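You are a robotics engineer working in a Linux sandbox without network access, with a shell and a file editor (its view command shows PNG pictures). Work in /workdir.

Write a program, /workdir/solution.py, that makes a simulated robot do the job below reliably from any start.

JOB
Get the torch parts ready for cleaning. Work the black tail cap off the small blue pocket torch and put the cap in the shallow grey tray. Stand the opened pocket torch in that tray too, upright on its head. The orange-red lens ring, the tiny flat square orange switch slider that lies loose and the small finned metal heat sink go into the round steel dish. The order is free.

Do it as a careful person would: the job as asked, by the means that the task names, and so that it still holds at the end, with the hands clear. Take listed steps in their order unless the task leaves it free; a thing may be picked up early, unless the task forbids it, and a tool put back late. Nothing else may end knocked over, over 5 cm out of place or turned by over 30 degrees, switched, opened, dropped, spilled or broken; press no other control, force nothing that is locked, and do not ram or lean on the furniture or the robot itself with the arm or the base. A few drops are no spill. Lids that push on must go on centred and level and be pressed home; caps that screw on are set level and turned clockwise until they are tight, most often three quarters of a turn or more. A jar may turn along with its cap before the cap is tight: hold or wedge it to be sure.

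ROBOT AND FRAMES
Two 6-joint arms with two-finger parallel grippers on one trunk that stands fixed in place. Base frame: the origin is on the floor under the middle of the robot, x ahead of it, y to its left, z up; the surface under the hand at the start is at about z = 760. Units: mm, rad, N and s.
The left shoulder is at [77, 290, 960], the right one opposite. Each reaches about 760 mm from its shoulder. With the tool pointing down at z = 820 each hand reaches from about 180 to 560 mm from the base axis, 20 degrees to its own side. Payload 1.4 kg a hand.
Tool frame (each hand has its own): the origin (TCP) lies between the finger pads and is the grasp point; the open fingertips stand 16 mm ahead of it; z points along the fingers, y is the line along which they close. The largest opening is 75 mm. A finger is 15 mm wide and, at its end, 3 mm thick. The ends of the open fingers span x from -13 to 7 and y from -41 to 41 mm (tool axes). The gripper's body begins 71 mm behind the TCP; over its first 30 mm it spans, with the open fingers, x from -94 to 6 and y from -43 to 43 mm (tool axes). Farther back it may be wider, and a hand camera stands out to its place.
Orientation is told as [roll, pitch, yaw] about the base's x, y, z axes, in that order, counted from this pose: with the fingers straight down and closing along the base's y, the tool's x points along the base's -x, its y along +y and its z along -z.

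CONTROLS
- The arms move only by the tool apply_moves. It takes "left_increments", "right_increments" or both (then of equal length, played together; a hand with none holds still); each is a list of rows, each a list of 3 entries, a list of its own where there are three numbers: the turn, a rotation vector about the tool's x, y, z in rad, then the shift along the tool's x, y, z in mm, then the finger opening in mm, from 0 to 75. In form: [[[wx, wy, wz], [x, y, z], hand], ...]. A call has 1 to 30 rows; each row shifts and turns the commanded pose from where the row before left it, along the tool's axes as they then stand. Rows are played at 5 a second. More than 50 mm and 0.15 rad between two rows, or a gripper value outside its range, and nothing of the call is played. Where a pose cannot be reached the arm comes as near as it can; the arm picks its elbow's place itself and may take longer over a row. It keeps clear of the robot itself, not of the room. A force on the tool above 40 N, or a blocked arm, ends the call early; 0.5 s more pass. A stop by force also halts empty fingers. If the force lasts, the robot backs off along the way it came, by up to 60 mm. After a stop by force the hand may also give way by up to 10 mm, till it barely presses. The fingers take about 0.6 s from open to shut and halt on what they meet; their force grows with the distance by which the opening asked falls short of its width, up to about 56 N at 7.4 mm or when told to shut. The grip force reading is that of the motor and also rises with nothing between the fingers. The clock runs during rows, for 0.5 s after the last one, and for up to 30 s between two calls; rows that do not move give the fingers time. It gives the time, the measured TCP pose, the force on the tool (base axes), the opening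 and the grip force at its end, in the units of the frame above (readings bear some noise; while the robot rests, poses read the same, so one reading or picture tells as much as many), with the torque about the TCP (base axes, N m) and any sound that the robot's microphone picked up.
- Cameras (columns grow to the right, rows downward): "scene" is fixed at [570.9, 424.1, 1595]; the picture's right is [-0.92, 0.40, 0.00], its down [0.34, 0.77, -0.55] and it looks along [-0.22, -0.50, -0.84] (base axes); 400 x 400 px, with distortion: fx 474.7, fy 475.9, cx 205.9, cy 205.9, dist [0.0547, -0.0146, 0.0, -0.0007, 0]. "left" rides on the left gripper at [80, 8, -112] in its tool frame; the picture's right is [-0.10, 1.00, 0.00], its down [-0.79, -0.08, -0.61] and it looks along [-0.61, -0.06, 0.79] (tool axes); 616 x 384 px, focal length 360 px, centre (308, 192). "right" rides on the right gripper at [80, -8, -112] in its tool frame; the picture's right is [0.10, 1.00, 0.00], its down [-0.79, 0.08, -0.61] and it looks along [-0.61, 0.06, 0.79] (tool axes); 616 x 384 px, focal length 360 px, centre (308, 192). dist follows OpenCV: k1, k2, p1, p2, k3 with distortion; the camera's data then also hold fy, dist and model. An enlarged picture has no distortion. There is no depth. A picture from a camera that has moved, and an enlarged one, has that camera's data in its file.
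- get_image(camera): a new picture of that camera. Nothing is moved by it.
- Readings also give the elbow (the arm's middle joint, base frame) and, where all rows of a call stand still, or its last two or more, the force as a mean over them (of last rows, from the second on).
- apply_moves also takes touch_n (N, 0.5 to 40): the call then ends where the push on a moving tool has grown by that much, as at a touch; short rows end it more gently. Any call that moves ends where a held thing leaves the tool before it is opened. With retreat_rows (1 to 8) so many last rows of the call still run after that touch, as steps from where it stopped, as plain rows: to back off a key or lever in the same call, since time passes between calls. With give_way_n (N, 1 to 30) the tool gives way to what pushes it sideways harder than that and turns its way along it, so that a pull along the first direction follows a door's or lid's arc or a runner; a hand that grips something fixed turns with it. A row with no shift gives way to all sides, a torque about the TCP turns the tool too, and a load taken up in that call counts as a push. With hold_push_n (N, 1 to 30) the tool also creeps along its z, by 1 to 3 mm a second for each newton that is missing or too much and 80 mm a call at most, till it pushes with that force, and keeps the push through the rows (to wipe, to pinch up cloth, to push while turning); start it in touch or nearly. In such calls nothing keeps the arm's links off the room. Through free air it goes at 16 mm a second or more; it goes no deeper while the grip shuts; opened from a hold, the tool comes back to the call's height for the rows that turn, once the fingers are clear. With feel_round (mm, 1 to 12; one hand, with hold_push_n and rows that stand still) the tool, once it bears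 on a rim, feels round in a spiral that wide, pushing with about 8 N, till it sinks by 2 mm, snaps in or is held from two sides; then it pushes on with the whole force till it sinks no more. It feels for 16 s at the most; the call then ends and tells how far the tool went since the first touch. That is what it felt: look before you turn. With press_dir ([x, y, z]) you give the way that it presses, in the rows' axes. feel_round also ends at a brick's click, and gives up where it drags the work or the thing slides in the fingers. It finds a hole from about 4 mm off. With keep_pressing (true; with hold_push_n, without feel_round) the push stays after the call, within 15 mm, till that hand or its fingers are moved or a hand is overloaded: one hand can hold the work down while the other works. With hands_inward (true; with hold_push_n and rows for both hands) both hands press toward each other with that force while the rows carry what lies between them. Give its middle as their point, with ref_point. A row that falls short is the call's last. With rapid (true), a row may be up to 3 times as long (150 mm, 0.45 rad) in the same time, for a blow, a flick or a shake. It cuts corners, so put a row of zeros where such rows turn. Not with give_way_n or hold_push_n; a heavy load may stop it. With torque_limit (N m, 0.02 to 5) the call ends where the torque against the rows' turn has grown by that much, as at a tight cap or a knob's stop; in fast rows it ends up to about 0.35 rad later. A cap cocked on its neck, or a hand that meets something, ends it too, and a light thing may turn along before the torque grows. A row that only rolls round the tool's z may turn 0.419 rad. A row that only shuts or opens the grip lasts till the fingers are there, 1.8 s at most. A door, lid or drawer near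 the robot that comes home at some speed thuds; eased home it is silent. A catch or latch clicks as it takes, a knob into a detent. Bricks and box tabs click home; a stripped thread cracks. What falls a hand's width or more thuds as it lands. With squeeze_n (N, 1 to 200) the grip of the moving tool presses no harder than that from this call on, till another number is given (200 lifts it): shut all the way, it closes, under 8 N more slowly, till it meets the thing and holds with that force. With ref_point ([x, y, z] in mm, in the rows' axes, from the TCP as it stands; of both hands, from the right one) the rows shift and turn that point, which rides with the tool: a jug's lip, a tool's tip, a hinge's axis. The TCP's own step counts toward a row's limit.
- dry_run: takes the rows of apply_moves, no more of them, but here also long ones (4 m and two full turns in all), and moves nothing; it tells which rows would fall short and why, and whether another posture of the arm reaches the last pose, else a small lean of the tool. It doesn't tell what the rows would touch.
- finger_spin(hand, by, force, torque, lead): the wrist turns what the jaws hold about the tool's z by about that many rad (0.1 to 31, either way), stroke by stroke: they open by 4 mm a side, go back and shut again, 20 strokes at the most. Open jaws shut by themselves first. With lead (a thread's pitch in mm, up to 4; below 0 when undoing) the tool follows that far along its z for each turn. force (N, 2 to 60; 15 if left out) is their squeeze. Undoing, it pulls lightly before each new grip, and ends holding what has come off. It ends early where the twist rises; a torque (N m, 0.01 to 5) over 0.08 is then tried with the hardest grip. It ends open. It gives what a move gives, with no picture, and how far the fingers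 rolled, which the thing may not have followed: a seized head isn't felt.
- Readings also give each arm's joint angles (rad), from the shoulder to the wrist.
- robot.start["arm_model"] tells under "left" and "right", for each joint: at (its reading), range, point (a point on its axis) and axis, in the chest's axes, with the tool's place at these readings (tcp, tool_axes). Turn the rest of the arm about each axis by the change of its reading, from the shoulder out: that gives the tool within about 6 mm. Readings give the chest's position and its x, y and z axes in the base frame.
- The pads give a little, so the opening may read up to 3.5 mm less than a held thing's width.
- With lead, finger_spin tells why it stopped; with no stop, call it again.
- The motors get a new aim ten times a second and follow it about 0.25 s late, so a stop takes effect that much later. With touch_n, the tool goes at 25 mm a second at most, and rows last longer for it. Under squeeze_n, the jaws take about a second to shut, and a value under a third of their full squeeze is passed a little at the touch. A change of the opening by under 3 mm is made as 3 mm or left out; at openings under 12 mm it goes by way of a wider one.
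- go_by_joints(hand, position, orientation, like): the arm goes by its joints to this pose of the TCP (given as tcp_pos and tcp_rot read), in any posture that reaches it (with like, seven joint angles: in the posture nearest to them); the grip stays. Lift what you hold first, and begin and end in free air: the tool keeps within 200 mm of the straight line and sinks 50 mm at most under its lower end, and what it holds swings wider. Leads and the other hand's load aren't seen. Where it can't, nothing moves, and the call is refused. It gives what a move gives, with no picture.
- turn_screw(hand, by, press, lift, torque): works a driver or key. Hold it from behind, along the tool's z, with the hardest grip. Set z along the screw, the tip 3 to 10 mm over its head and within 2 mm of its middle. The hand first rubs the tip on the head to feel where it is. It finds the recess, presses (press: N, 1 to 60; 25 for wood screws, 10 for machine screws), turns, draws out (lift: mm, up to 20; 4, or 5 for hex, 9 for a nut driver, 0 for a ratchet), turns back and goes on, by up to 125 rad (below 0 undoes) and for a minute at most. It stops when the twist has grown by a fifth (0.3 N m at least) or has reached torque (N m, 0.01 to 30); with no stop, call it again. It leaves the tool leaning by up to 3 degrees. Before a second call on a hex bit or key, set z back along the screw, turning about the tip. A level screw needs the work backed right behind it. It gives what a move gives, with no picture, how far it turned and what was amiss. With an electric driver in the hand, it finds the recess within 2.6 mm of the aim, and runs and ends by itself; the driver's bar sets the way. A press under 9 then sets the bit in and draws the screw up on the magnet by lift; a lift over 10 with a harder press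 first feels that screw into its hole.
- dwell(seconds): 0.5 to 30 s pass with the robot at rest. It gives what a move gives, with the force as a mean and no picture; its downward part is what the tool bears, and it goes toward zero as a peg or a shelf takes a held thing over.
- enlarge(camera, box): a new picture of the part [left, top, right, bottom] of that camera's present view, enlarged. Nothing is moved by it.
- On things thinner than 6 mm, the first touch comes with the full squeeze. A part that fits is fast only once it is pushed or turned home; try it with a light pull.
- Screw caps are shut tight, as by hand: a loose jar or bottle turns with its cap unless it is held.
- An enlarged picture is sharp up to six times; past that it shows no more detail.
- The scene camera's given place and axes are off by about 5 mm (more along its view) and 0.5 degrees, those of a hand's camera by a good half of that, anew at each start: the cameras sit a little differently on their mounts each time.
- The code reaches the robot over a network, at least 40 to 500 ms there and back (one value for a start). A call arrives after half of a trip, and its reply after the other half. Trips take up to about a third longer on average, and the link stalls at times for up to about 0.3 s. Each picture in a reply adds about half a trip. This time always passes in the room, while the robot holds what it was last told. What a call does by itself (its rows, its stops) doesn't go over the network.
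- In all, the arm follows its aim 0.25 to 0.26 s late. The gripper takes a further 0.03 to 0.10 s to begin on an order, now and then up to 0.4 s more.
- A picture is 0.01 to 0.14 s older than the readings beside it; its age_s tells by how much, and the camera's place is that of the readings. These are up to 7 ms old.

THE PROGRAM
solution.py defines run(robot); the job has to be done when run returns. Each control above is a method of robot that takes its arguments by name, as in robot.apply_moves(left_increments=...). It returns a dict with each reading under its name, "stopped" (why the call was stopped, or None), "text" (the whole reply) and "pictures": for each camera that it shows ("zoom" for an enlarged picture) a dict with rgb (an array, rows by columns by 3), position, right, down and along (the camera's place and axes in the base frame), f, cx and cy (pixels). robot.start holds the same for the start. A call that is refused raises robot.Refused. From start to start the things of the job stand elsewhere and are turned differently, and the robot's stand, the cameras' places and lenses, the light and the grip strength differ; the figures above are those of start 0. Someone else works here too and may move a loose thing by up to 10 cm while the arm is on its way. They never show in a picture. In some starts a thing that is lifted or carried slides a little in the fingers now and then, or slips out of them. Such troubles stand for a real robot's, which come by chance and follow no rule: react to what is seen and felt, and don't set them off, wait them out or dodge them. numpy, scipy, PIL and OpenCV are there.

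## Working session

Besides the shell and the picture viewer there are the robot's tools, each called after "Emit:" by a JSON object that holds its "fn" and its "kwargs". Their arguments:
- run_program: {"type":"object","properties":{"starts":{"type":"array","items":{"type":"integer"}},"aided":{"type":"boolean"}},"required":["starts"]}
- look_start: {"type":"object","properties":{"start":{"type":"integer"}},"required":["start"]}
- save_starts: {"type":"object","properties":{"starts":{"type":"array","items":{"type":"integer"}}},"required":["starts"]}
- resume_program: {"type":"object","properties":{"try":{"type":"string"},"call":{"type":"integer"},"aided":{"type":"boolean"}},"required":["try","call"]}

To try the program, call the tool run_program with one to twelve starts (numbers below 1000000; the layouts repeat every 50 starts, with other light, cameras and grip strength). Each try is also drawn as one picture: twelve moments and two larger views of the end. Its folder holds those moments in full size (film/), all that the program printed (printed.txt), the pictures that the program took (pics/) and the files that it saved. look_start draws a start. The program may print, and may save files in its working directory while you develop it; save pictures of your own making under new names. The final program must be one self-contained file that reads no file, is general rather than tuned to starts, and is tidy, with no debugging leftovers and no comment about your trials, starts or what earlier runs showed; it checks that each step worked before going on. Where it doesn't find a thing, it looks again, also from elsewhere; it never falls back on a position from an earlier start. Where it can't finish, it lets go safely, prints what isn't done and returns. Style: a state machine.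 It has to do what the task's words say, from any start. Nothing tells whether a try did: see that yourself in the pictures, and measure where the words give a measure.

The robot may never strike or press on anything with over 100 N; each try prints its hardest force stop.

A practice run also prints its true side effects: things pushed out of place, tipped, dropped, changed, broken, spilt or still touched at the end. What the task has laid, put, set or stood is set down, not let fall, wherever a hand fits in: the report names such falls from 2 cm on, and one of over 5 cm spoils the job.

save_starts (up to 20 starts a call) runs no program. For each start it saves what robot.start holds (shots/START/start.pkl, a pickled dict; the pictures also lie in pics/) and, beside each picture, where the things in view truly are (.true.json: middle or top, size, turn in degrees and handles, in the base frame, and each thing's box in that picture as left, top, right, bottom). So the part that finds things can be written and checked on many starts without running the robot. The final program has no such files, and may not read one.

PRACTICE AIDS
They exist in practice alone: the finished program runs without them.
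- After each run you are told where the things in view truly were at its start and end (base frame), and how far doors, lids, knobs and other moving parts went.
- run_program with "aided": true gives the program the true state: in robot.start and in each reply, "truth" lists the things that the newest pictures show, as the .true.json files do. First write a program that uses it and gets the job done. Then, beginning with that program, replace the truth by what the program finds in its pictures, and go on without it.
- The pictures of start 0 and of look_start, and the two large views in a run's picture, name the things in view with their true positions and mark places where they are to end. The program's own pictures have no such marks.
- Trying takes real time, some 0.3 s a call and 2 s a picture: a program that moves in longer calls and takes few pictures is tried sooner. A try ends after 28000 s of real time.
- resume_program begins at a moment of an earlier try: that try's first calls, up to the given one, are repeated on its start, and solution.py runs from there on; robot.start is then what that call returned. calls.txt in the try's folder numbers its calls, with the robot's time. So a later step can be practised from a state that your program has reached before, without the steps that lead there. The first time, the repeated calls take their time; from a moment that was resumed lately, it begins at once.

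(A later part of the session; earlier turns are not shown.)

```bash
cd /workdir; cat dev/p1_view.py
```

```text
# ---------------------------------------------------------------- pictures

class View:
    """A colour-balanced picture with its pinhole camera and the pixels that may be used."""

    def __init__(self, rgb, eye, axes, f, centre, usable=None):
        self.eye, self.axes, self.f, self.centre = np.asarray(eye, float), axes, f, np.asarray(centre, float)
        self.usable = np.ones(rgb.shape[:2], bool) if usable is None else usable
        self.rgb = self.balanced(rgb.astype(np.float32))
        r, g, b = cv2.split(cv2.GaussianBlur(self.rgb, (0, 0), 0.8))
        grey = (r + g + b) / 3
        self.channels = {"orange": r - g, "blue": b - r, "dark": -25 * np.log(grey + 15),
                         "any": 50 * np.log(grey + 15)}
        self.grey = grey
        redness, blueness = (r - g) / (r + g + 30), (b - r) / (b + r + 15)
        self.colours = {"orange": (redness > 0.11) & (r - g > 1.2 * (g - b)) & self.usable,
                        "blue": (blueness > 0.2) & (blueness < 0.62) & (b > 1.2 * g) & (g > r) & self.usable,
                        "dark": (grey < 52) & (blueness < 0.25) & self.usable}

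    def balanced(self, rgb):
        """Scales the colours so that the light table top is a neutral grey of fixed brightness."""
        pixels = rgb[::3, ::3][self.usable[::3, ::3]]
        if len(pixels) < 20:
            return rgb
        light = pixels.min(axis=1)
        low, high = np.percentile(light, [60, 90])
        white = np.median(pixels[(light >= low) & (light <= high)], axis=0) + 1
        return rgb * np.float32(160 / white)

    def project(self, points):
        seen = (np.asarray(points, float) - self.eye) @ self.axes
        return self.f * seen[..., :2] / np.maximum(seen[..., 2:], 1.0) + self.centre - 0.5

    def ray(self, pixel):
        xy = (np.asarray(pixel, float) + 0.5 - self.centre) / self.f
        return np.concatenate([xy, np.ones_like(xy[..., :1])], axis=-1) @ self.axes.T

    def at_height(self, pixel, z):
        ray = self.ray(pixel)
        return self.eye + ray * ((z - self.eye[2]) / np.minimum(ray[..., 2:], -1e-3))

    def pixels_per_mm(self, point):
        return self.f / max((np.asarray(point) - self.eye) @ self.axes[:, 2], 1.0)

    @staticmethod
    def sample(image, pixels):
        return ndimage.map_coordinates(image, [pixels[..., 1], pixels[..., 0]], order=1, cval=0.0)

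    def shows(self, pixels):
        return ndimage.map_coordinates(self.usable, [pixels[..., 1], pixels[..., 0]], order=0, cval=False)

    def hide(self, shape, fit):
        """Takes a known thing out of all further searches."""
        pixels = self.project(fit.place(shape.hull + 4 * unit(shape.hull - shape.middle)))
        self.usable = cv2.fillConvexPoly(np.uint8(self.usable), cv2.convexHull(np.int32(pixels)), 0) > 0
        self.colours = {name: pixels & self.usable for name, pixels in self.colours.items()}

    def find_edges(self, pixels, outward, channel, reach):
        """Offset and strength of the best edge within reach of each pixel, along its outward normal."""
        steps = np.arange(-int(reach) - 2, int(reach) + 3)
        line = pixels[:, None] + steps[None, :, None] * outward[:, None]
        sideways = (outward[:, ::-1] * [1, -1])[:, None]
        profile = sum(self.sample(self.channels[channel], line + k * sideways) for k in (-1.5, 0, 1.5)) / 3
        drop = profile[:, :-2] - profile[:, 2:]
        if channel == "any":
            drop = np.abs(drop)
        shown = self.shows(line)
        drop = drop * (shown[:, :-2] & shown[:, 2:])
        left, middle, right = drop[:, :-2], drop[:, 1:-1], drop[:, 2:]
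        peaks = np.where((middle >= left) & (middle >= right), middle, 0)
        best = np.argmax(np.sqrt(np.maximum(peaks, 0)) * np.exp(-0.5 * (steps[2:-2] / reach) ** 2), axis=1)
        a, b, c = (m[np.arange(len(best)), best] for m in (left, middle, right))
        offset = steps[2:-2][best] + np.clip(0.5 * (c - a) / np.maximum(2 * b - a - c, 1e-6), -0.5, 0.5)
        strength = np.clip((peaks[np.arange(len(best)), best] - 3) / 7, 0, 1)
        return offset, strength, shown[:, len(steps) // 2]


def camera_axes(picture):
    return Rotation.from_matrix(np.array([picture["right"], picture["down"], picture["along"]]).T).as_matrix()


# ---------------------------------------------------------------- shapes

def along_polygon(corners, spacing):
    """Evenly spread points on a closed polygon, with their tangents."""
    sides = np.roll(corners, -1, axis=0) - corners
    ends = np.r_[0, np.cumsum(np.linalg.norm(sides, axis=1))]
    places = np.arange(spacing / 2, ends[-1], spacing)
    side = np.searchsorted(ends, places) - 1
    tangents = unit(sides[side])
    return corners[side] + tangents * (places - ends[side])[:, None], tangents


class Shape:
    """A thing's form over its foot: the points of its hull, the channel that shows it and its distinct yaws."""

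    def __init__(self, hull, channel, yaws=(0.0,)):
        self.hull, self.channel, self.yaws = np.vstack(hull), channel, yaws
        self.top = self.hull[:, 2].max()
        self.radius = float(np.linalg.norm(self.hull[:, :2], axis=1).max())
        self.middle = UP * self.top / 2
        self.thing, self.posture = self, Fit(np.zeros(3))

    @property
    def round(self):
        return len(self.yaws) == 1

    def gaps(self, points):
        """How far the points stay clear of the thing."""
        return np.maximum(np.hypot(points[:, 0], points[:, 1]) - self.radius,
                          np.abs(points[:, 2] - self.top / 2) - self.top / 2)


class Solid(Shape):
    """A convex thing, seen by its silhouette."""

    def __init__(self, hull, channel, spacing, yaws=(0.0,)):
        super().__init__(hull, channel, yaws)
        self.spacing = spacing

    def silhouette(self, eye):
        seen = (self.hull - eye) @ swing(UP, self.middle - eye)
        order = cv2.convexHull(np.float32(1000 * seen[:, :2] / np.maximum(seen[:, 2:], 1.0)), returnPoints=False)
        return self.hull[order[:, 0]]

    def outline(self, eye):
        """Stretches of visible edge: (channel, points, tangents, directions to the outer side)."""
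        points, tangents = along_polygon(self.silhouette(eye), self.spacing)
        return [(self.channel, points, tangents, unit(points - self.middle))]

    def patches(self, eye):
        """Convex point sets to paint in this order, each with whether it has the thing's colour."""
        return [(self.hull, True)]


class Ring(Solid):
    """An open ring: the silhouette, and the rim of the hole."""

    def __init__(self, outer, inner, height):
        super().__init__([circle(outer - 0.6, 0), circle(outer, 0.55 * height), circle(outer - 0.4, height)],
                         "orange", 2.0)
        self.hole = circle(inner, height)

    def outline(self, eye):
        near = self.hole[unit(self.hole[:, :2]) @ unit(eye[:2]) > 0.3]
        return super().outline(eye) + [("orange", near, unit(np.cross(UP, near)), -unit(near * [1, 1, 0]))]

    def patches(self, eye):
        fall = (self.hole - eye) * self.hole[0, 2] / max(eye[2] - self.hole[0, 2], 1.0) * [0.7, 0.7, 0]
        lens = np.vstack([self.hole, self.hole - fall])
        inside = np.hypot(*lens[:, :2].T) < np.hypot(*self.hole[0, :2]) + 0.01
        inside &= np.hypot(*(lens + fall.mean(axis=0))[:, :2].T) < np.hypot(*self.hole[0, :2]) + 0.5
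        return [(self.hull, True)] + ([(lens[inside], False)] if inside.sum() > 2 else [])


class Torch(Shape):
    """The pocket torch, as a profile turned about its axis: z runs from its head to its tail."""

    HEIGHTS = np.array([0.0, 12.0, 18.5, 32.0, 75.9, 76.0, 92.0])
    RADII = np.array([17.5, 17.2, 17.2, 11.8, 12.0, 12.35, 12.35])
    BLUE_FROM, BARREL_END, CAP_END, BORE = 12.0, 76.0, 92.0, 8.25

    def __init__(self, capped):
        self.rings = [circle(r, z, 24) for z, r in zip(self.HEIGHTS, self.RADII)]
        super().__init__(self.rings if capped else self.rings[:-1], "blue")
        self.capped, self.middle = capped, UP * 42.0

    def width(self, z):
        return np.interp(z, self.HEIGHTS, self.RADII)

    def crosses(self, points, directions, low, high):
        """Whether rays from these points pass through the torch between two heights."""
        path = points[:, None] + directions[:, None] * np.arange(1.5, 110, 1.5)[None, :, None]
        z = path[..., 2]
        return ((z > low) & (z < high) & (np.hypot(path[..., 0], path[..., 1]) < self.width(z) - 0.25)).any(axis=1)

    def flanks(self, eye, low, high):
        z = np.arange(low, high, 1.5)
        r, slope = self.width(z), self.width(z + 0.05) * 10 - self.width(z - 0.05) * 10
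        cosine = (r - slope * (z - eye[2])) / max(np.hypot(*eye[:2]), 1e-6)
        z, r, slope, cosine = (np.tile(v[np.abs(cosine) < 1], 2) for v in (z, r, slope, cosine))
        azimuth = heading(eye) + np.arccos(cosine) * np.repeat([1, -1], len(z) // 2)
        outward = np.c_[np.cos(azimuth), np.sin(azimuth), np.zeros(len(z))]
        return outward * r[:, None] + UP * z[:, None], unit(outward * slope[:, None] + UP), outward

    def hoop(self, z, radius, outer_side):
        points = circle(radius, z, 60)
        outward = unit(points * [1, 1, 0])
        return points, np.cross(UP, outward), outward * outer_side[0] + UP * outer_side[1]

    def outline(self, eye):
        low, high = self.BLUE_FROM, self.BARREL_END
        parts = [("blue", self.flanks(eye, low + 1, high - 1), (low, high)),
                 ("blue", self.hoop(low, self.width(low), (0, -1)), None),
                 ("blue", self.hoop(self.HEIGHTS[2], self.RADII[2], (1, 0)), (0, self.top))]
        if self.capped:
            parts += [("blue", self.hoop(high, self.RADII[-1], (0, 1)), None),
                      ("dark", self.flanks(eye, high + 1.5, self.top - 1), (0, self.top)),
                      ("dark", self.hoop(self.top - 0.3, self.RADII[-1] - 0.3, (0, 1)), (0, self.top))]
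        else:
            parts += [("blue", self.hoop(high, self.width(high - 1), (0, 1)), (0, self.top))]
        stretches = []
        for channel, (points, tangents, outward), backdrop in parts:
            sight = unit(points - eye)
            keep = ~self.crosses(points, -sight, 0, self.top)
            if backdrop:
                keep &= ~self.crosses(points, sight, *backdrop)
            else:
                keep &= np.sum(unit(points * [1, 1, 0]) * sight, axis=1) < -0.15
            stretches.append((channel, points[keep], tangents[keep], outward[keep]))
        if not self.capped and eye[2] > high + 0.3 * np.hypot(*eye[:2]):
            stretches.append(("dark", *self.hoop(high, self.BORE, (1, 0))))
        return stretches

    def patches(self, eye):
        bands = [(np.vstack(self.rings[i:i + 2]), 0 < i < 4) for i in (0, 1, 2, 3) + ((5,) if self.capped else ())]
        if not self.capped:
            bands.append((circle(self.BORE, self.top, 24), False))
        return bands if eye[2] > self.middle[2] else bands[::-1]


class Vessel(Solid):
    """A dish or tray, seen by the two edges of its rim, the edge of its floor and its silhouette."""

    grain = 1.2

    def __init__(self, outer, inner, floor, wall, yaws):
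        super().__init__([outer] + wall, "any", 3.0, yaws)
        self.floor, self.mouth = floor[0, 2], inner
        self.rims = [along_polygon(rim, self.spacing) for rim in (outer, inner)]
        self.floor_edge = along_polygon(floor, self.spacing)

    def holds(self, points):
        """How far inside the mouth these points lie, seen from above."""
        inward = np.cross(UP, unit(np.roll(self.mouth, -1, axis=0) - self.mouth))
        return (points @ inward.T - np.sum(self.mouth * inward, axis=1)).min(axis=-1)

    def gaps(self, points):
        return np.maximum(np.abs(self.holds(points) + 1.5) - 1.5, points[:, 2] - self.top)

    def outline(self, eye):
        points, tangents = self.floor_edge
        open_to_view = self.holds(points + (eye - points) * (self.top - self.floor) / (eye[2] - self.floor)) > 0
        wall, along = along_polygon(self.silhouette(eye), self.spacing)
        low = wall[:, 2] < self.top - 3
        edges = self.rims + [(points[open_to_view], tangents[open_to_view]), (wall[low], along[low])]
        return [("any", points, tangents, unit(points - self.middle)) for points, tangents in edges]


class HeatSink(Shape):
    """A plate with upright fins that run along its y."""

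    SIZE, FINS, FIN, PLATE = np.array([22.0, 20.0, 13.0]), 7, 1.1, 2.5
    grain = 0.3

    def __init__(self):
        x, y, z = self.SIZE * [0.5, 0.5, 1]
        super().__init__([[a, b, c] for a in (-x, x) for b in (-y, y) for c in (0, z)], "any",
                         deg(np.arange(0, 180, 4)))
        self.fins = np.linspace(-1, 1, self.FINS) * (x - self.FIN / 2)
        flanks = np.add.outer(self.fins, [-self.FIN / 2, self.FIN / 2]).ravel()

        def border(*corners):
            return list(zip(corners, corners[1:] + corners[:1]))

        self.faces = [(UP, [([a, -y, z], [a, y, z]) for a in flanks]),
                      (-UP, border([-x, -y, 0], [x, -y, 0], [x, y, 0], [-x, y, 0]))]
        for s in (-1, 1):
            end = [([a, s * y, self.PLATE], [a, s * y, z]) for a in flanks]
            end += border([-x, s * y, 0], [x, s * y, 0], [x, s * y, self.PLATE], [-x, s * y, self.PLATE])
            side = border([s * x, -y, 0], [s * x, y, 0], [s * x, y, z], [s * x, -y, z])
            self.faces += [([0, s, 0], end), ([s, 0, 0], side)]

    def gap_ends(self, eye):
        """The fins' upright edges, as far down as they show over the fin in front."""
        _, y, z = self.SIZE * [0.5, 0.5, 1]
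        depth = min((self.fins[1] - self.fins[0] - self.FIN) * (eye[2] - z) / (abs(eye[0]) + 1), 4.0)
        return [([a, b, z - depth], [a, b, z]) for a in self.fins for b in (-y, y) if depth > 0 and eye[1] / b < 2]

    def outline(self, eye):
        lines = [(a, b, 3 * abs(unit(eye)[0])) for a, b in np.array(self.gap_ends(eye))]
        for normal, edges in self.faces:
            facing = unit(eye - edges[0][0]) @ normal
            lines += [(a, b, min(1.5 * facing, 1)) for a, b in np.array(edges) if facing > 0.06]
        stretches = []
        for a, b, density in lines:
            count = int(np.linalg.norm(b - a) * density) + 1
            points = a + np.outer((np.arange(count) + 0.5) / count, b - a)
            tangents = np.tile(unit(b - a), (count, 1))
            stretches.append((points, tangents, np.cross(tangents, eye - points)))
        return [("any", *map(np.vstack, zip(*stretches)))]


class Tipped(Shape):
    """A thing that has been turned over by a rotation vector (in degrees). Its foot is under its middle."""

    def __init__(self, thing, rotation, yaws):
        R = turn(deg(rotation))
        posture = Fit(np.r_[-(R @ thing.middle)[:2], -(thing.hull @ R[2]).min()], R)
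        super().__init__([posture.place(thing.hull)], thing.channel, deg(yaws))
        self.thing, self.posture = thing, posture

    @property
    def grain(self):
< truncated lines 305-312 >
...))]

    def patches(self, eye):
        return [(self.posture.place(points), coloured)
                for points, coloured in self.thing.patches(self.posture.local(eye))]


class Fingertips:
    """The ends of both fingers, in the tool frame, at a given opening."""

    END, CORNER = 16.0, 5.0
    EDGE = np.array([[CORNER, 5.0, 4.0], [CORNER, 2.9, END - 0.8], [CORNER, 1.8, END], [CORNER, 0, END - 0.8],
                     [CORNER - 11, 0, END - 0.8]])

    def __init__(self, opening):
        self.opening = opening

    def outline(self, eye):
        points, tangents = along_polygon(self.EDGE, 0.4)
        keep = np.abs(tangents @ unit(self.EDGE[0] - self.EDGE[-1])) < 0.999
        points, tangents = points[keep], tangents[keep]
        outward = points - self.EDGE.mean(axis=0)
        return [("dark", (points + [0, self.opening / 2, 0]) * side, tangents * side, outward * side)
                for side in ([1, 1, 1], [1, -1, 1])]


SLIDER = Solid([rounded_rectangle(14, 9, 0.8, 0.3), rounded_rectangle(14, 9, 0.8, 2.7)], "orange", 0.7,
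               deg([0, 45, 90, 135]))
CAP = Solid([circle(12.35, 0.3), circle(12.35, 15.7)], "dark", 1.0)
RING = Ring(25.0, 22.0, 11.0)
CAPPED_TORCH, OPEN_TORCH = Torch(True), Torch(False)
HEAT_SINK = HeatSink()
DISH = Vessel(circle(49.3, 40.5), circle(47.3, 40.5), circle(20, 5.5),
              [circle(47.3, 28), circle(43.7, 16), circle(32.3, 6), circle(20, 0)], [0.0])
TRAY = Vessel(rounded_rectangle(200, 150, 11, 24.5), rounded_rectangle(194, 144, 8, 24.5),
              rounded_rectangle(188, 138, 8, 4), [rounded_rectangle(196, 146, 11, 0.5)], deg(np.arange(0, 180, 2)))

# The forms in which each thing can rest, the usual one first.
FORMS = {thing: [thing] for thing in (SLIDER, CAP, RING, CAPPED_TORCH, OPEN_TORCH, HEAT_SINK, DISH, TRAY)}
FORMS[CAP].append(Tipped(CAP, [0, 90, 0], range(0, 180, 20)))
FORMS[CAPPED_TORCH].append(Tipped(CAPPED_TORCH, [0, 94, 0], range(0, 360, 12)))
FORMS[OPEN_TORCH].append(Tipped(OPEN_TORCH, [0, 95, 0], range(0, 360, 12)))
FORMS[HEAT_SINK] += [Tipped(HEAT_SINK, rotation, range(0, span, 4))
                     for rotation, span in (([90, 0, 0], 360), ([0, 90, 0], 360), ([0, 180, 0], 180))]


# ---------------------------------------------------------------- fitting shapes to pictures

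def edge_residuals(view, shape, fit, reach):
    """For the shape's outline: how far the picture's edges lie off, how clear they are, and the Jacobian."""
    found = []
    for channel, points, tangents, outward in shape.outline(fit.local(view.eye)):
        if len(points) == 0:
            continue
        places = fit.place(points)
        pixels = view.project(places)
        normal = unit(view.project(fit.place(points + 0.1 * tangents)) - pixels)[:, ::-1] * [1, -1]
        side = np.sum(normal * (view.project(fit.place(points + 0.1 * outward)) - pixels), axis=1)
        normal *= np.where(side < 0, -1, 1)[:, None]
        offset, strength, shown = view.find_edges(pixels, normal, channel, reach)
        seen = (places - view.eye) @ view.axes
        depth = np.maximum(seen[:, 2:], 1.0)
        slope = np.c_[normal, -np.sum(normal * seen[:, :2], axis=1, keepdims=True) / depth] @ view.axes.T
        slope *= view.f / depth
        found.append((offset, strength, shown, np.c_[slope, np.cross(places - fit.p, slope)]))
    return [np.concatenate(column) for column in zip(*found)]


def refine(view, shape, guess, spread, reach_mm=4.0, prior=None):
    """Fits the shape's outline to the picture's edges.

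    spread says how far the pose may lie from the prior: along x, y, z (mm), and about them (rad).
    """
    prior = prior or guess
    fit, stiffness = Fit(guess.p, guess.R), np.diag(1 / np.square(spread))
    scale = view.pixels_per_mm(guess.p)
    tolerance = max(1.0, 0.3 * scale)
    for reach in np.geomspace(max(reach_mm * scale, 3), 2 * tolerance + 1, 8):
        offset, strength, shown, jacobian = edge_residuals(view, shape, fit, reach)
        away = np.r_[fit.p - prior.p, turn_vector(fit.R @ prior.R.T)]
        step = np.zeros(6)
        for _ in range(4):
            weight = strength / (1 + ((offset - jacobian @ step) / (0.3 * reach)) ** 2)
            weight *= 30 / len(offset) / (0.12 * reach) ** 2
            step = np.linalg.solve(jacobian.T * weight @ jacobian + stiffness,
                                   jacobian.T * weight @ offset - stiffness @ away)
        fit = Fit(fit.p + step[:3], turn(step[3:]) @ fit.R)
    offset, strength, shown, _ = edge_residuals(view, shape, fit, 2 * tolerance + 1)
    agreeing = (strength > 0.2) & (np.abs(offset) < 1.3 * tolerance)
    return Fit(fit.p, fit.R, agreeing[shown].sum() / max(shown.sum(), 1), shown.mean())


def painted(view, shape, fit):
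    """The pixels where the shape's colour should show."""
    mask = np.zeros(view.usable.shape, np.uint8)
    for points, coloured in shape.patches(fit.local(view.eye)):
        hull = cv2.convexHull(np.int32(np.clip(view.project(fit.place(points)), -4000, 4000) * 8))
        cv2.fillConvexPoly(mask, hull, int(coloured), shift=3)
    return mask > 0


def colour_match(view, shape, fit):
    """Overlap, from 0 to 1, of the shape's colour as expected and as seen in and round it."""
    expected = painted(view, shape, fit) & view.usable
    margin = 2 * int(3 * min(view.pixels_per_mm(fit.p), 10)) + 3
    around = cv2.dilate(expected.astype(np.uint8), np.ones((margin, margin), np.uint8)) > 0
    seen = view.colours[shape.channel] & around
    return (seen & expected).sum() / max((seen | expected).sum(), 1)


def moved_to_pixel(view, shape, fit, pixel, on_table):
    """The fit shifted, over the table or across the view, so that its middle shows at the pixel."""
    middle = fit.place(shape.middle)
    if on_table:
        place = view.at_height(pixel, middle[2])
    else:
        place = view.eye + unit(view.ray(pixel)) * np.linalg.norm(middle - view.eye)
    return Fit(fit.p + place - middle, fit.R)


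def centred_on_colour(view, shape, fit, within_mm, on_table):
    """The fit shifted to where its painted shape covers most of its colour."""
    expected = painted(view, shape, fit)
    rows, columns = np.nonzero(expected)
    if len(rows) < 4:
        return fit
    reach = int(min(within_mm * view.pixels_per_mm(fit.p), 150)) + 1
    evidence = np.pad(np.float32(view.colours[shape.channel]) - np.float32(0.4) * view.usable, reach)
    top, bottom, left, right = rows.min(), rows.max() + 1, columns.min(), columns.max() + 1
    score = cv2.matchTemplate(evidence[top:bottom + 2 * reach, left:right + 2 * reach],
                              np.float32(expected[top:bottom, left:right]), cv2.TM_CCORR)
    shift = np.array(cv2.minMaxLoc(score)[3]) - reach
    return moved_to_pixel(view, shape, fit, view.project(fit.place(shape.middle)) + shift, on_table)


def find_coloured(view, shape, guess, spread, within_mm, on_table=True):
    """The best fit of a coloured thing near the guess, or None."""
    count, _, stats, middles = cv2.connectedComponentsWithStats(np.uint8(view.colours[shape.channel]))
    seeds = [guess]
    for i in 1 + np.argsort(-stats[1:count, cv2.CC_STAT_AREA])[:40]:
        seed = moved_to_pixel(view, shape, guess, middles[i], on_table)
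        if np.linalg.norm(seed.p - guess.p) < within_mm and min(np.linalg.norm(seed.p - s.p) for s in seeds) > 6:
            if 0.15 < stats[i, cv2.CC_STAT_AREA] / max(painted(view, shape, seed).sum(), 1) < 4:
                seeds.append(seed)
    best, best_score = None, 0.0
    for seed in seeds:
        starts = [centred_on_colour(view, shape, Fit(seed.p, seed.R @ turn(UP * yaw)), 20, on_table)
                  for yaw in shape.yaws]
        matches = np.array([colour_match(view, shape, start) for start in starts])
        for start in (starts[i] for i in np.argsort(-matches)[:5] if matches[i] > 0.2):
            fit = refine(view, shape, start, spread, min(5.0, shape.radius / 3))
            fit = refine(view, shape, fit, spread, min(2.0, shape.radius / 6), start)
            match = colour_match(view, shape, fit)
            plausible = min(match + 0.15, fit.support, fit.shown) > 0.38
            fit.support = (fit.support + match) / 2
            score = fit.support * min(fit.shown + 0.4, 1)
            if plausible and fit.support > 0.46 and score > best_score:
                best, best_score = fit, score
    return best


def find_by_edges(view, shape, guess, spread):
    """The best fit of a thing's outline close to the guess, however little of its colour shows, or None."""
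    seeds = [Fit(guess.p + view.axes[:, :2] @ shift, guess.R) for shift in product((-10, 0, 10), repeat=2)]
    fit = best_fit(refine(view, shape, refine(view, shape, seed, spread, 6.0, guess), spread, 2.0, guess)
                   for seed in seeds)
    return fit if min(fit.support, fit.shown) > 0.5 else None


class Plan:
    """A picture laid out on a frame's xy plane, with the direction of its edges (as a doubled angle)."""

    def __init__(self, view, frame, half, grain):
        self.frame, self.low, self.grain, self.eye = frame, -np.broadcast_to(half, 2), grain, view.eye
        x, y = np.meshgrid(*(np.arange(low, -low, grain) for low in self.low))
        places = frame.place(np.dstack([x, y, np.zeros_like(x)]))
        self.pixels = pixels = view.project(places)
        scale = view.pixels_per_mm(frame.p) * grain
        image = view.sample(cv2.GaussianBlur(view.channels["any"], (0, 0), max(0.4 * scale - 0.4, 0.1)), pixels)
        shown = view.shows(pixels) & ((places - view.eye) @ view.axes[:, 2] > 1)
        self.shown = np.float32(cv2.erode(np.uint8(shown), np.ones((5, 5), np.uint8)))
        gx, gy = (cv2.Sobel(image, cv2.CV_32F, *order) / 8 for order in ((1, 0), (0, 1)))
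        faint = float(1.6 * np.clip(scale, 0.33, 1.0)) ** 2
        self.steepness = np.hypot(gx, gy) * self.shown
        self.field = np.dstack([gx * gx - gy * gy, 2 * gx * gy]) * (self.shown / (gx * gx + gy * gy + faint))[..., None]

    def place(self, cell):
        return self.frame.place(np.r_[self.low + np.asarray(cell, float) * self.grain, 0])

    def cast(self, points):
        """Where points in space show in the plan, in cells."""
        eye = self.frame.local(self.eye)
        sight = self.frame.local(points) - eye
        return ((eye - sight * eye[2] / sight[:, 2:])[:, :2] - self.low) / self.grain

    def match(self, shape, fit, within_mm, unseen_cost):
        """The shift in the plane at which the edges agree best with the fit's outline, and how well they do."""
        points, tangents = (np.vstack([stretch[k] for stretch in shape.outline(fit.local(self.eye))]) for k in (1, 2))
        cells = self.cast(fit.place(points))
        across = unit(self.cast(fit.place(points + 0.1 * tangents)) - cells) @ [1j, -1]
        cells = np.round(cells).astype(int)
        corner = cells.min(axis=0)
        if any(np.ptp(cells, axis=0) >= self.shown.shape[::-1]):
            return np.zeros(3), 0.0
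        columns, rows = (cells - corner).T
        pattern = np.zeros((rows.max() + 1, columns.max() + 1, 3), np.float32)
        np.add.at(pattern, (rows, columns), np.c_[(across ** 2).real, (across ** 2).imag, np.ones(len(rows))])
        pattern /= np.maximum(pattern[..., 2:], 1)
        shown = cv2.matchTemplate(self.shown, pattern[..., 2].copy(), cv2.TM_CCORR)
        score = cv2.matchTemplate(self.field, pattern[..., :2].copy(), cv2.TM_CCORR)
        score /= shown + unseen_cost * (pattern[..., 2].sum() - shown)
        near_x, near_y = (np.abs(np.arange(count) - zero) * self.grain <= reach
                          for count, zero, reach in zip(score.shape[::-1], corner, np.broadcast_to(within_mm, 2)))
        _, top, _, cell = cv2.minMaxLoc(score, np.uint8(np.outer(near_y, near_x)))
        return self.frame.R[:, :2] @ (cell - corner) * self.grain, top


def find_outlined(view, shape, guess, within_mm, yaws, unseen_cost):
    """The best match of a thing's edges on the table near the guess; its support tells how good that is."""
    plan = Plan(view, Fit(guess.p + UP * shape.top), within_mm + shape.radius + 25, shape.grain)
    fits = []
    for yaw in yaws:
        shift, score = plan.match(shape, Fit(guess.p, turn(UP * yaw)), within_mm, unseen_cost)
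        fits.append(Fit(guess.p + shift, turn(UP * yaw), score))
    return best_fit(fits)


def plan_across(view, shape, fit, within_mm):
    """The picture round a thing, laid out square to the line of sight."""
    middle = fit.place(shape.middle)
    return Plan(view, Fit(middle, swing(UP, view.eye - middle)), within_mm + 1.3 * shape.radius + 5, shape.grain)


def find_by_size(view, shape, guess, within_mm, height_doubt):
    """Matches of a thing's edges near the line of sight to the guess, at several distances, the likeliest first."""
    plan, found = plan_across(view, shape, guess, within_mm), []
    for share, yaw in product(np.geomspace(1 / 1.2, 1.2, 13), [0] if shape.round else deg(np.arange(-10, 11, 5))):
        fit = Fit(guess.p + (plan.frame.p - view.eye) * (share - 1), guess.R @ turn(UP * yaw))
        shift, fit.support = plan.match(shape, fit, within_mm, 0.1)
        fit.p += shift * share
        found.append((fit.support / share - 0.01 * ((fit.p - guess.p)[2] / (1 + 1.5 * height_doubt)) ** 2, fit))
    return [fit for _, fit in sorted(found, key=lambda item: -item[0])]


def settled(view, shape, seed):
    """A rough match of a thing's edges, fitted closely and judged anew."""
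    spread = [30, 30, 30, 0.06, 0.06, 0.01]
    fit = refine(view, shape, refine(view, shape, seed, spread, 6.0), spread, 2.0, seed)
    if min(fit.support, fit.shown) < 0.33:
        return Fit(fit.p, fit.R)
    return Fit(fit.p, fit.R, plan_across(view, shape, fit, 5).match(shape, fit, shape.grain, 0.1)[1])


def locate(view, shape, guess, within_mm, height_doubt, known=False):
    """A thing that rests on a level surface near the guess, or None.

    Of a known thing the yaw is about right already, and a small part in view is enough.
    """
    if shape.channel != "any":
        spread = [30, 30, height_doubt, 0.008 * height_doubt, 0.008 * height_doubt, 0.5]
        return find_coloured(view, shape, Fit(guess.p, turn(UP * guess.yaw)), spread, np.linalg.norm(within_mm))
    if not known:
        fit = find_outlined(view, shape, guess, within_mm, shape.yaws, 0.4)
        if flat_distance(fit.p, guess.p) > 30:
            fit = find_outlined(view, shape, fit, 45, shape.yaws, 0.4)
    elif shape is TRAY:
        fit = best_fit(find_outlined(view, shape, Fit(guess.p + UP * z), within_mm,
                                     guess.yaw + deg(np.arange(-10, 11, 2)), 0.1)
                       for z in height_doubt * np.linspace(-3, 3, 5))
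    else:
        seeds = find_by_size(view, shape, guess, within_mm, height_doubt)
        fit = best_fit(settled(view, shape, seed) for seed in seeds[:5]) if shape is DISH else seeds[0]
    return fit if fit.support > (0.55 if known and shape is DISH else 0.44) else None
```

```bash
cd /workdir; cat dev/p0_head.py dev/p3_scene.py; ls runs/027_start37/pics | sed -n 330,460p | grep png | tr '\n' ' '
```

```text
"""Get the torch parts ready for cleaning.

Poses are (position, rotation matrix) in the base frame, in mm and rad.
"""
from collections import Counter, defaultdict, namedtuple
from itertools import product

import cv2
import numpy as np
from scipy import ndimage
from scipy.spatial.transform import Rotation

TABLE = 760.0
CRUISE = TABLE + 135.0
UP = np.array([0.0, 0.0, 1.0])
DOWNWARD = np.diag([-1.0, 1.0, -1.0])
deg = np.radians


class Trouble(Exception):
    """A step did not work out."""


# ---------------------------------------------------------------- geometry

def unit(v):
    v = np.asarray(v, float)
    return v / (np.linalg.norm(v, axis=-1, keepdims=True) + 1e-12)


def turn(vector):
    """Rotation matrix of a rotation vector."""
    return cv2.Rodrigues(np.asarray(vector, float))[0]


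def turn_vector(matrix):
    return Rotation.from_matrix(matrix).as_rotvec()


def swing(a, b):
    """The smallest rotation that takes direction a to direction b."""
    a, b = unit(a), unit(b)
    return turn(unit(np.cross(a, b)) * angle_between(a, b))


def angle_between(a, b):
    return float(np.arccos(np.clip(unit(a) @ unit(b), -1, 1)))


def heading(v):
    return float(np.arctan2(v[1], v[0]))


def level(azimuth):
    return np.array([np.cos(azimuth), np.sin(azimuth), 0.0])


def wrapped(angle, period=2 * np.pi):
    return (angle + period / 2) % period - period / 2


def circle(radius, z, count=48):
    a = np.linspace(0, 2 * np.pi, count, endpoint=False)
    return np.c_[radius * np.cos(a), radius * np.sin(a), np.full(count, float(z))]


def rounded_rectangle(length, width, radius, z):
    rim = circle(radius, z, 16) @ turn(UP * np.pi / 16).T
    return rim + np.sign(rim) * [length / 2 - radius, width / 2 - radius, 0]


def flat_distance(a, b):
    return float(np.hypot(a[0] - b[0], a[1] - b[1]))


class Fit:
    """Where a thing's foot is, how it is turned, and how well a picture confirms that."""

    def __init__(self, p, R=np.eye(3), support=0.0, shown=1.0):
        self.p, self.R, self.support, self.shown = np.asarray(p, float), R, support, shown

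    def place(self, points):
        return np.asarray(points, float) @ self.R.T + self.p

    def local(self, points):
        return (points - self.p) @ self.R

    def carrying(self, inner):
        """The pose of something whose pose is given in this one's frame."""
        return Fit(self.place(inner.p), self.R @ inner.R)

    @property
    def axis(self):
        return self.R[:, 2]

    @property
    def yaw(self):
        return heading(self.R[:, 0])


def best_fit(fits):
    return max(fits, key=lambda fit: fit.support)

# ---------------------------------------------------------------- finding things on the table

AREA_LOW, AREA_HIGH = np.array([260.0, -540.0]), np.array([750.0, 460.0])
AREA_MIDDLE = np.r_[(AREA_LOW + AREA_HIGH) / 2, TABLE]


class Overview:
    """The fixed camera."""

    PIXELS_PER_MM = 1.15

    def __init__(self, rig):
        self.rig = rig
        picture = rig.start["pictures"]["scene"]
        self.whole, self.size = self.view_of(picture), np.array(picture["rgb"].shape[1::-1])

    @staticmethod
    def view_of(picture):
        return View(picture["rgb"], picture["position"], camera_axes(picture), picture["f"],
                    (picture["cx"], picture["cy"]))

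    def look(self, at=None, radius=0.0):
        """A close-up round a point, or else a view of the whole work area."""
        if at is None:
            return self.mosaic()
        half = radius * self.whole.pixels_per_mm(at)
        box = box_round(self.whole.project(at) + [[-half], [half]], self.size, 1 / 6)
        return self.view_of(self.rig.picture("scene", box))

    def mosaic(self):
        """One sharp view, put together from enlarged pictures."""
        whole = self.rig.picture("scene")["rgb"]
        corners = [[x, y, TABLE] for x in (AREA_LOW[0], AREA_HIGH[0]) for y in (AREA_LOW[1], AREA_HIGH[1])]
        pixels = np.clip(self.whole.project(corners), 0, self.size)
        low, high = pixels.min(axis=0), pixels.max(axis=0)
        zoom = max(self.PIXELS_PER_MM / self.whole.pixels_per_mm(AREA_MIDDLE), 1.0)
        side = np.floor(self.size / zoom)
        f = self.whole.f * zoom
        centre = (self.whole.centre - low) * zoom
        canvas = np.zeros((*np.int32((high - low) * zoom)[::-1], 4), np.uint8)
        counts = np.ceil((high - low) / (side - 4)).astype(int)
        for cell in np.ndindex(*counts):
            corner = np.clip(low - 2 + np.array(cell) * (side - 4), 0, self.size - side).astype(int)
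            (left, top), (right, bottom) = corner, corner + side.astype(int)
            tile = self.rig.picture("scene", [left, top, right, bottom])
            gain = whole[top:bottom, left:right].mean(axis=(0, 1)) / (tile["rgb"].mean(axis=(0, 1)) + 0.1)
            layer = np.uint8(np.dstack([np.clip(tile["rgb"] * gain, 0, 255), np.ones(tile["rgb"].shape[:2])]))
            scale = f / tile["f"]
            shift = centre - 0.5 - scale * (np.array([tile["cx"], tile["cy"]]) - 0.5)
            cv2.warpAffine(layer, np.c_[scale * np.eye(2), shift], canvas.shape[1::-1], canvas,
                           cv2.INTER_LINEAR, cv2.BORDER_TRANSPARENT)
        return View(canvas[..., :3], self.whole.eye, self.whole.axes, f, centre, canvas[..., 3] > 0)


def table_edge(view):
    """How far ahead of the robot the light table top begins."""
    x = np.arange(AREA_LOW[0], 430, 5.0)
    places = [[[a, y, TABLE] for y in range(-250, 251, 10)] for a in x]
    grey = np.percentile(view.sample(view.grey, view.project(places)), 70, axis=1)
    return x[np.argmin(np.cumsum(grey - 125))]


def likely_spots(view, shape):
    """Places where a small thing may lie, the likeliest first: patches of its size on a bare ground."""
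    plan = Plan(view, Fit(AREA_MIDDLE + shape.middle), (AREA_HIGH - AREA_LOW) / 2, 1.0)
    busy, grey = np.minimum(plan.steepness / 5, 1), view.sample(view.grey, plan.pixels)
    bare = (1 - busy) * (grey > 85)
    if shape.channel == "any":
        look = (busy + np.clip((130 - grey) / 40, 0, 1) * plan.shown) / 2
    else:
        look = view.sample(np.float32(view.colours[shape.channel]), plan.pixels)

    def mean(image, radii):
        return cv2.blur(image, (int(radii * shape.radius) | 1,) * 2)

    def around(image):
        return (4.6 ** 2 * mean(image, 4.6) - 3.0 ** 2 * mean(image, 3.0)) / (4.6 ** 2 - 3.0 ** 2)

    score = cv2.GaussianBlur((mean(look, 1.3) - around(look)) * np.minimum(around(bare) + 0.3, 1), (0, 0), 1.5)
    peaks = np.argwhere((score == ndimage.maximum_filter(score, 31)) & (score > 0.17))
    return [plan.place(cell[::-1]) - shape.middle for cell in sorted(peaks, key=lambda c: -score[tuple(c)])]


def find_thing(camera, view, forms, height_doubt):
    """A thing in one of these forms, as (form, fit), or None. Small things are checked in close-ups."""

    def best_of(picture, guess, within, least):
        found = []
        for form in forms:
            fit = locate(picture, form, Fit(guess), within, height_doubt)
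            if fit and fit.support > least:
                found.append((form, fit))
                if fit.support > 0.8:
                    break
        return max(found, key=lambda item: item[1].support, default=None)

    if forms[0].radius > 16:
        return best_of(view, AREA_MIDDLE, (AREA_HIGH - AREA_LOW) / 2, 0.44 if forms[0].channel == "any" else 0.6)
    for spot in likely_spots(view, forms[0])[:7]:
        found = best_of(camera.look(spot, 30), spot, 15, 0.75 if forms[0] is CAP else 0.62)
        if found and found[1].shown > 0.8 and flat_distance(found[1].p, spot) < 30:
            return found
    return None


def cap_darkness(view, torch):
    """How much is dark of the place that only the cap would darken, on the tail of a torch in this pose."""
    tail = torch.carrying(Fit(UP * Torch.BARREL_END))
    bore = Solid([circle(Torch.BORE + 1, 0)], "dark", 1.0)
    place = painted(view, CAP, tail) & ~painted(view, CAPPED_TORCH, torch) & ~painted(view, bore, tail)
    return np.count_nonzero(view.colours["dark"] & place) / max(np.count_nonzero(place), 1)


def shows_in_dish(view, part, dish):
    """Whether the view into the dish shows this part."""
    floor = Fit(dish.p + UP * DISH.floor)
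    if part.channel == "any":
        view.usable = view.usable & ~ndimage.binary_dilation(view.colours["orange"], iterations=3)
        return any(find_outlined(view, form, floor, 30, form.yaws, 0.4).support > 0.43 for form in FORMS[part])
    mouth = cv2.fillConvexPoly(np.zeros(view.usable.shape, np.uint8), np.int32(view.project(dish.place(DISH.mouth))), 1)
    area = np.count_nonzero(view.colours[part.channel] & (mouth > 0))
    return 0.42 < area / max(painted(view, part, floor).sum(), 1) < 6


358_zoom.png 359_zoom.png 360_zoom.png 361_zoom.png 362_zoom.png 363_zoom.png 364_zoom.png 365_zoom.png 366_zoom.png 367_zoom.png 368_zoom.png 369_zoom.png 372_scene.png 373_zoom.png 374_zoom.png 375_zoom.png 376_zoom.png 377_zoom.png 378_zoom.png 379_zoom.png 380_zoom.png 381_zoom.png 382_zoom.png 383_zoom.png 384_zoom.png 385_zoom.png 386_zoom.png 387_zoom.png 388_zoom.png 389_zoom.png 391_zoom.png 392_zoom.png 394_left.png 395_zoom.png 396_zoom.png 397_zoom.png 401_zoom.png 405_scene.png 406_zoom.png 407_zoom.png 408_zoom.png 409_zoom.png 410_zoom.png 411_zoom.png 412_zoom.png 413_zoom.png 414_zoom.png 415_zoom.png 416_zoom.png 417_zoom.png 418_zoom.png 419_zoom.png 420_zoom.png 421_zoom.png 422_zoom.png 423_zoom.png 426_scene.png 427_zoom.png 428_zoom.png 429_zoom.png 430_zoom.png 431_zoom.png 432_zoom.png 433_zoom.png 434_zoom.png 435_zoom.png 
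```

```bash
cd /workdir; cat dev/m.py; cd runs/027_start37/pics; python3 /workdir/dev/m.py /tmp/a.png 5 0.75 372_scene.png 38[5-9]_zoom.png 391_zoom.png 392_zoom.png 394_left.png 39[5-7]_zoom.png 401_zoom.png 405_scene.png 41[8-9]_zoom.png 42[0-3]_zoom.png; sed -n 355,440p ../calls.txt | grep -v enlarge | tr '\n' ';'
```

```text
import cv2,sys,numpy as np
def mont(files,out,cols,scale=1.0):
    ims=[cv2.imread(f) if isinstance(f,str) else f for f in files]
    h=max(i.shape[0] for i in ims);w=max(i.shape[1] for i in ims)
    rows=(len(ims)+cols-1)//cols
    M=np.zeros((rows*h,cols*w,3),np.uint8)
    for k,i in enumerate(ims):
        M[k//cols*h:k//cols*h+i.shape[0],k%cols*w:k%cols*w+i.shape[1]]=i
        if isinstance(files[k],str): cv2.putText(M,files[k].split('/')[-1][:-4],(k%cols*w+2,k//cols*h+14),0,.5,(0,255,0),1)
    if scale!=1: M=cv2.resize(M,None,fx=scale,fy=scale,interpolation=cv2.INTER_AREA if scale<1 else cv2.INTER_CUBIC)
    cv2.imwrite(out,M)
if __name__=='__main__':
    mont(sys.argv[4:],sys.argv[1],int(sys.argv[2]),float(sys.argv[3]))
355 490.6 s apply_moves;356 490.9 s get_image;360 496.2 s apply_moves;361 502.4 s apply_moves;363 504.2 s apply_moves;364 505.7 s apply_moves;365 509.6 s apply_moves;366 509.9 s get_image;385 527.9 s apply_moves;386 531.7 s apply_moves;387 531.9 s get_image;405 545.2 s apply_moves;408 549.1 s apply_moves;409 549.3 s get_image;413 554.5 s apply_moves;414 557.4 s apply_moves;415 559.0 s apply_moves;416 562.5 s apply_moves;417 562.8 s get_image;436 581.1 s apply_moves;437 584.6 s apply_moves;438 584.9 s get_image;
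```

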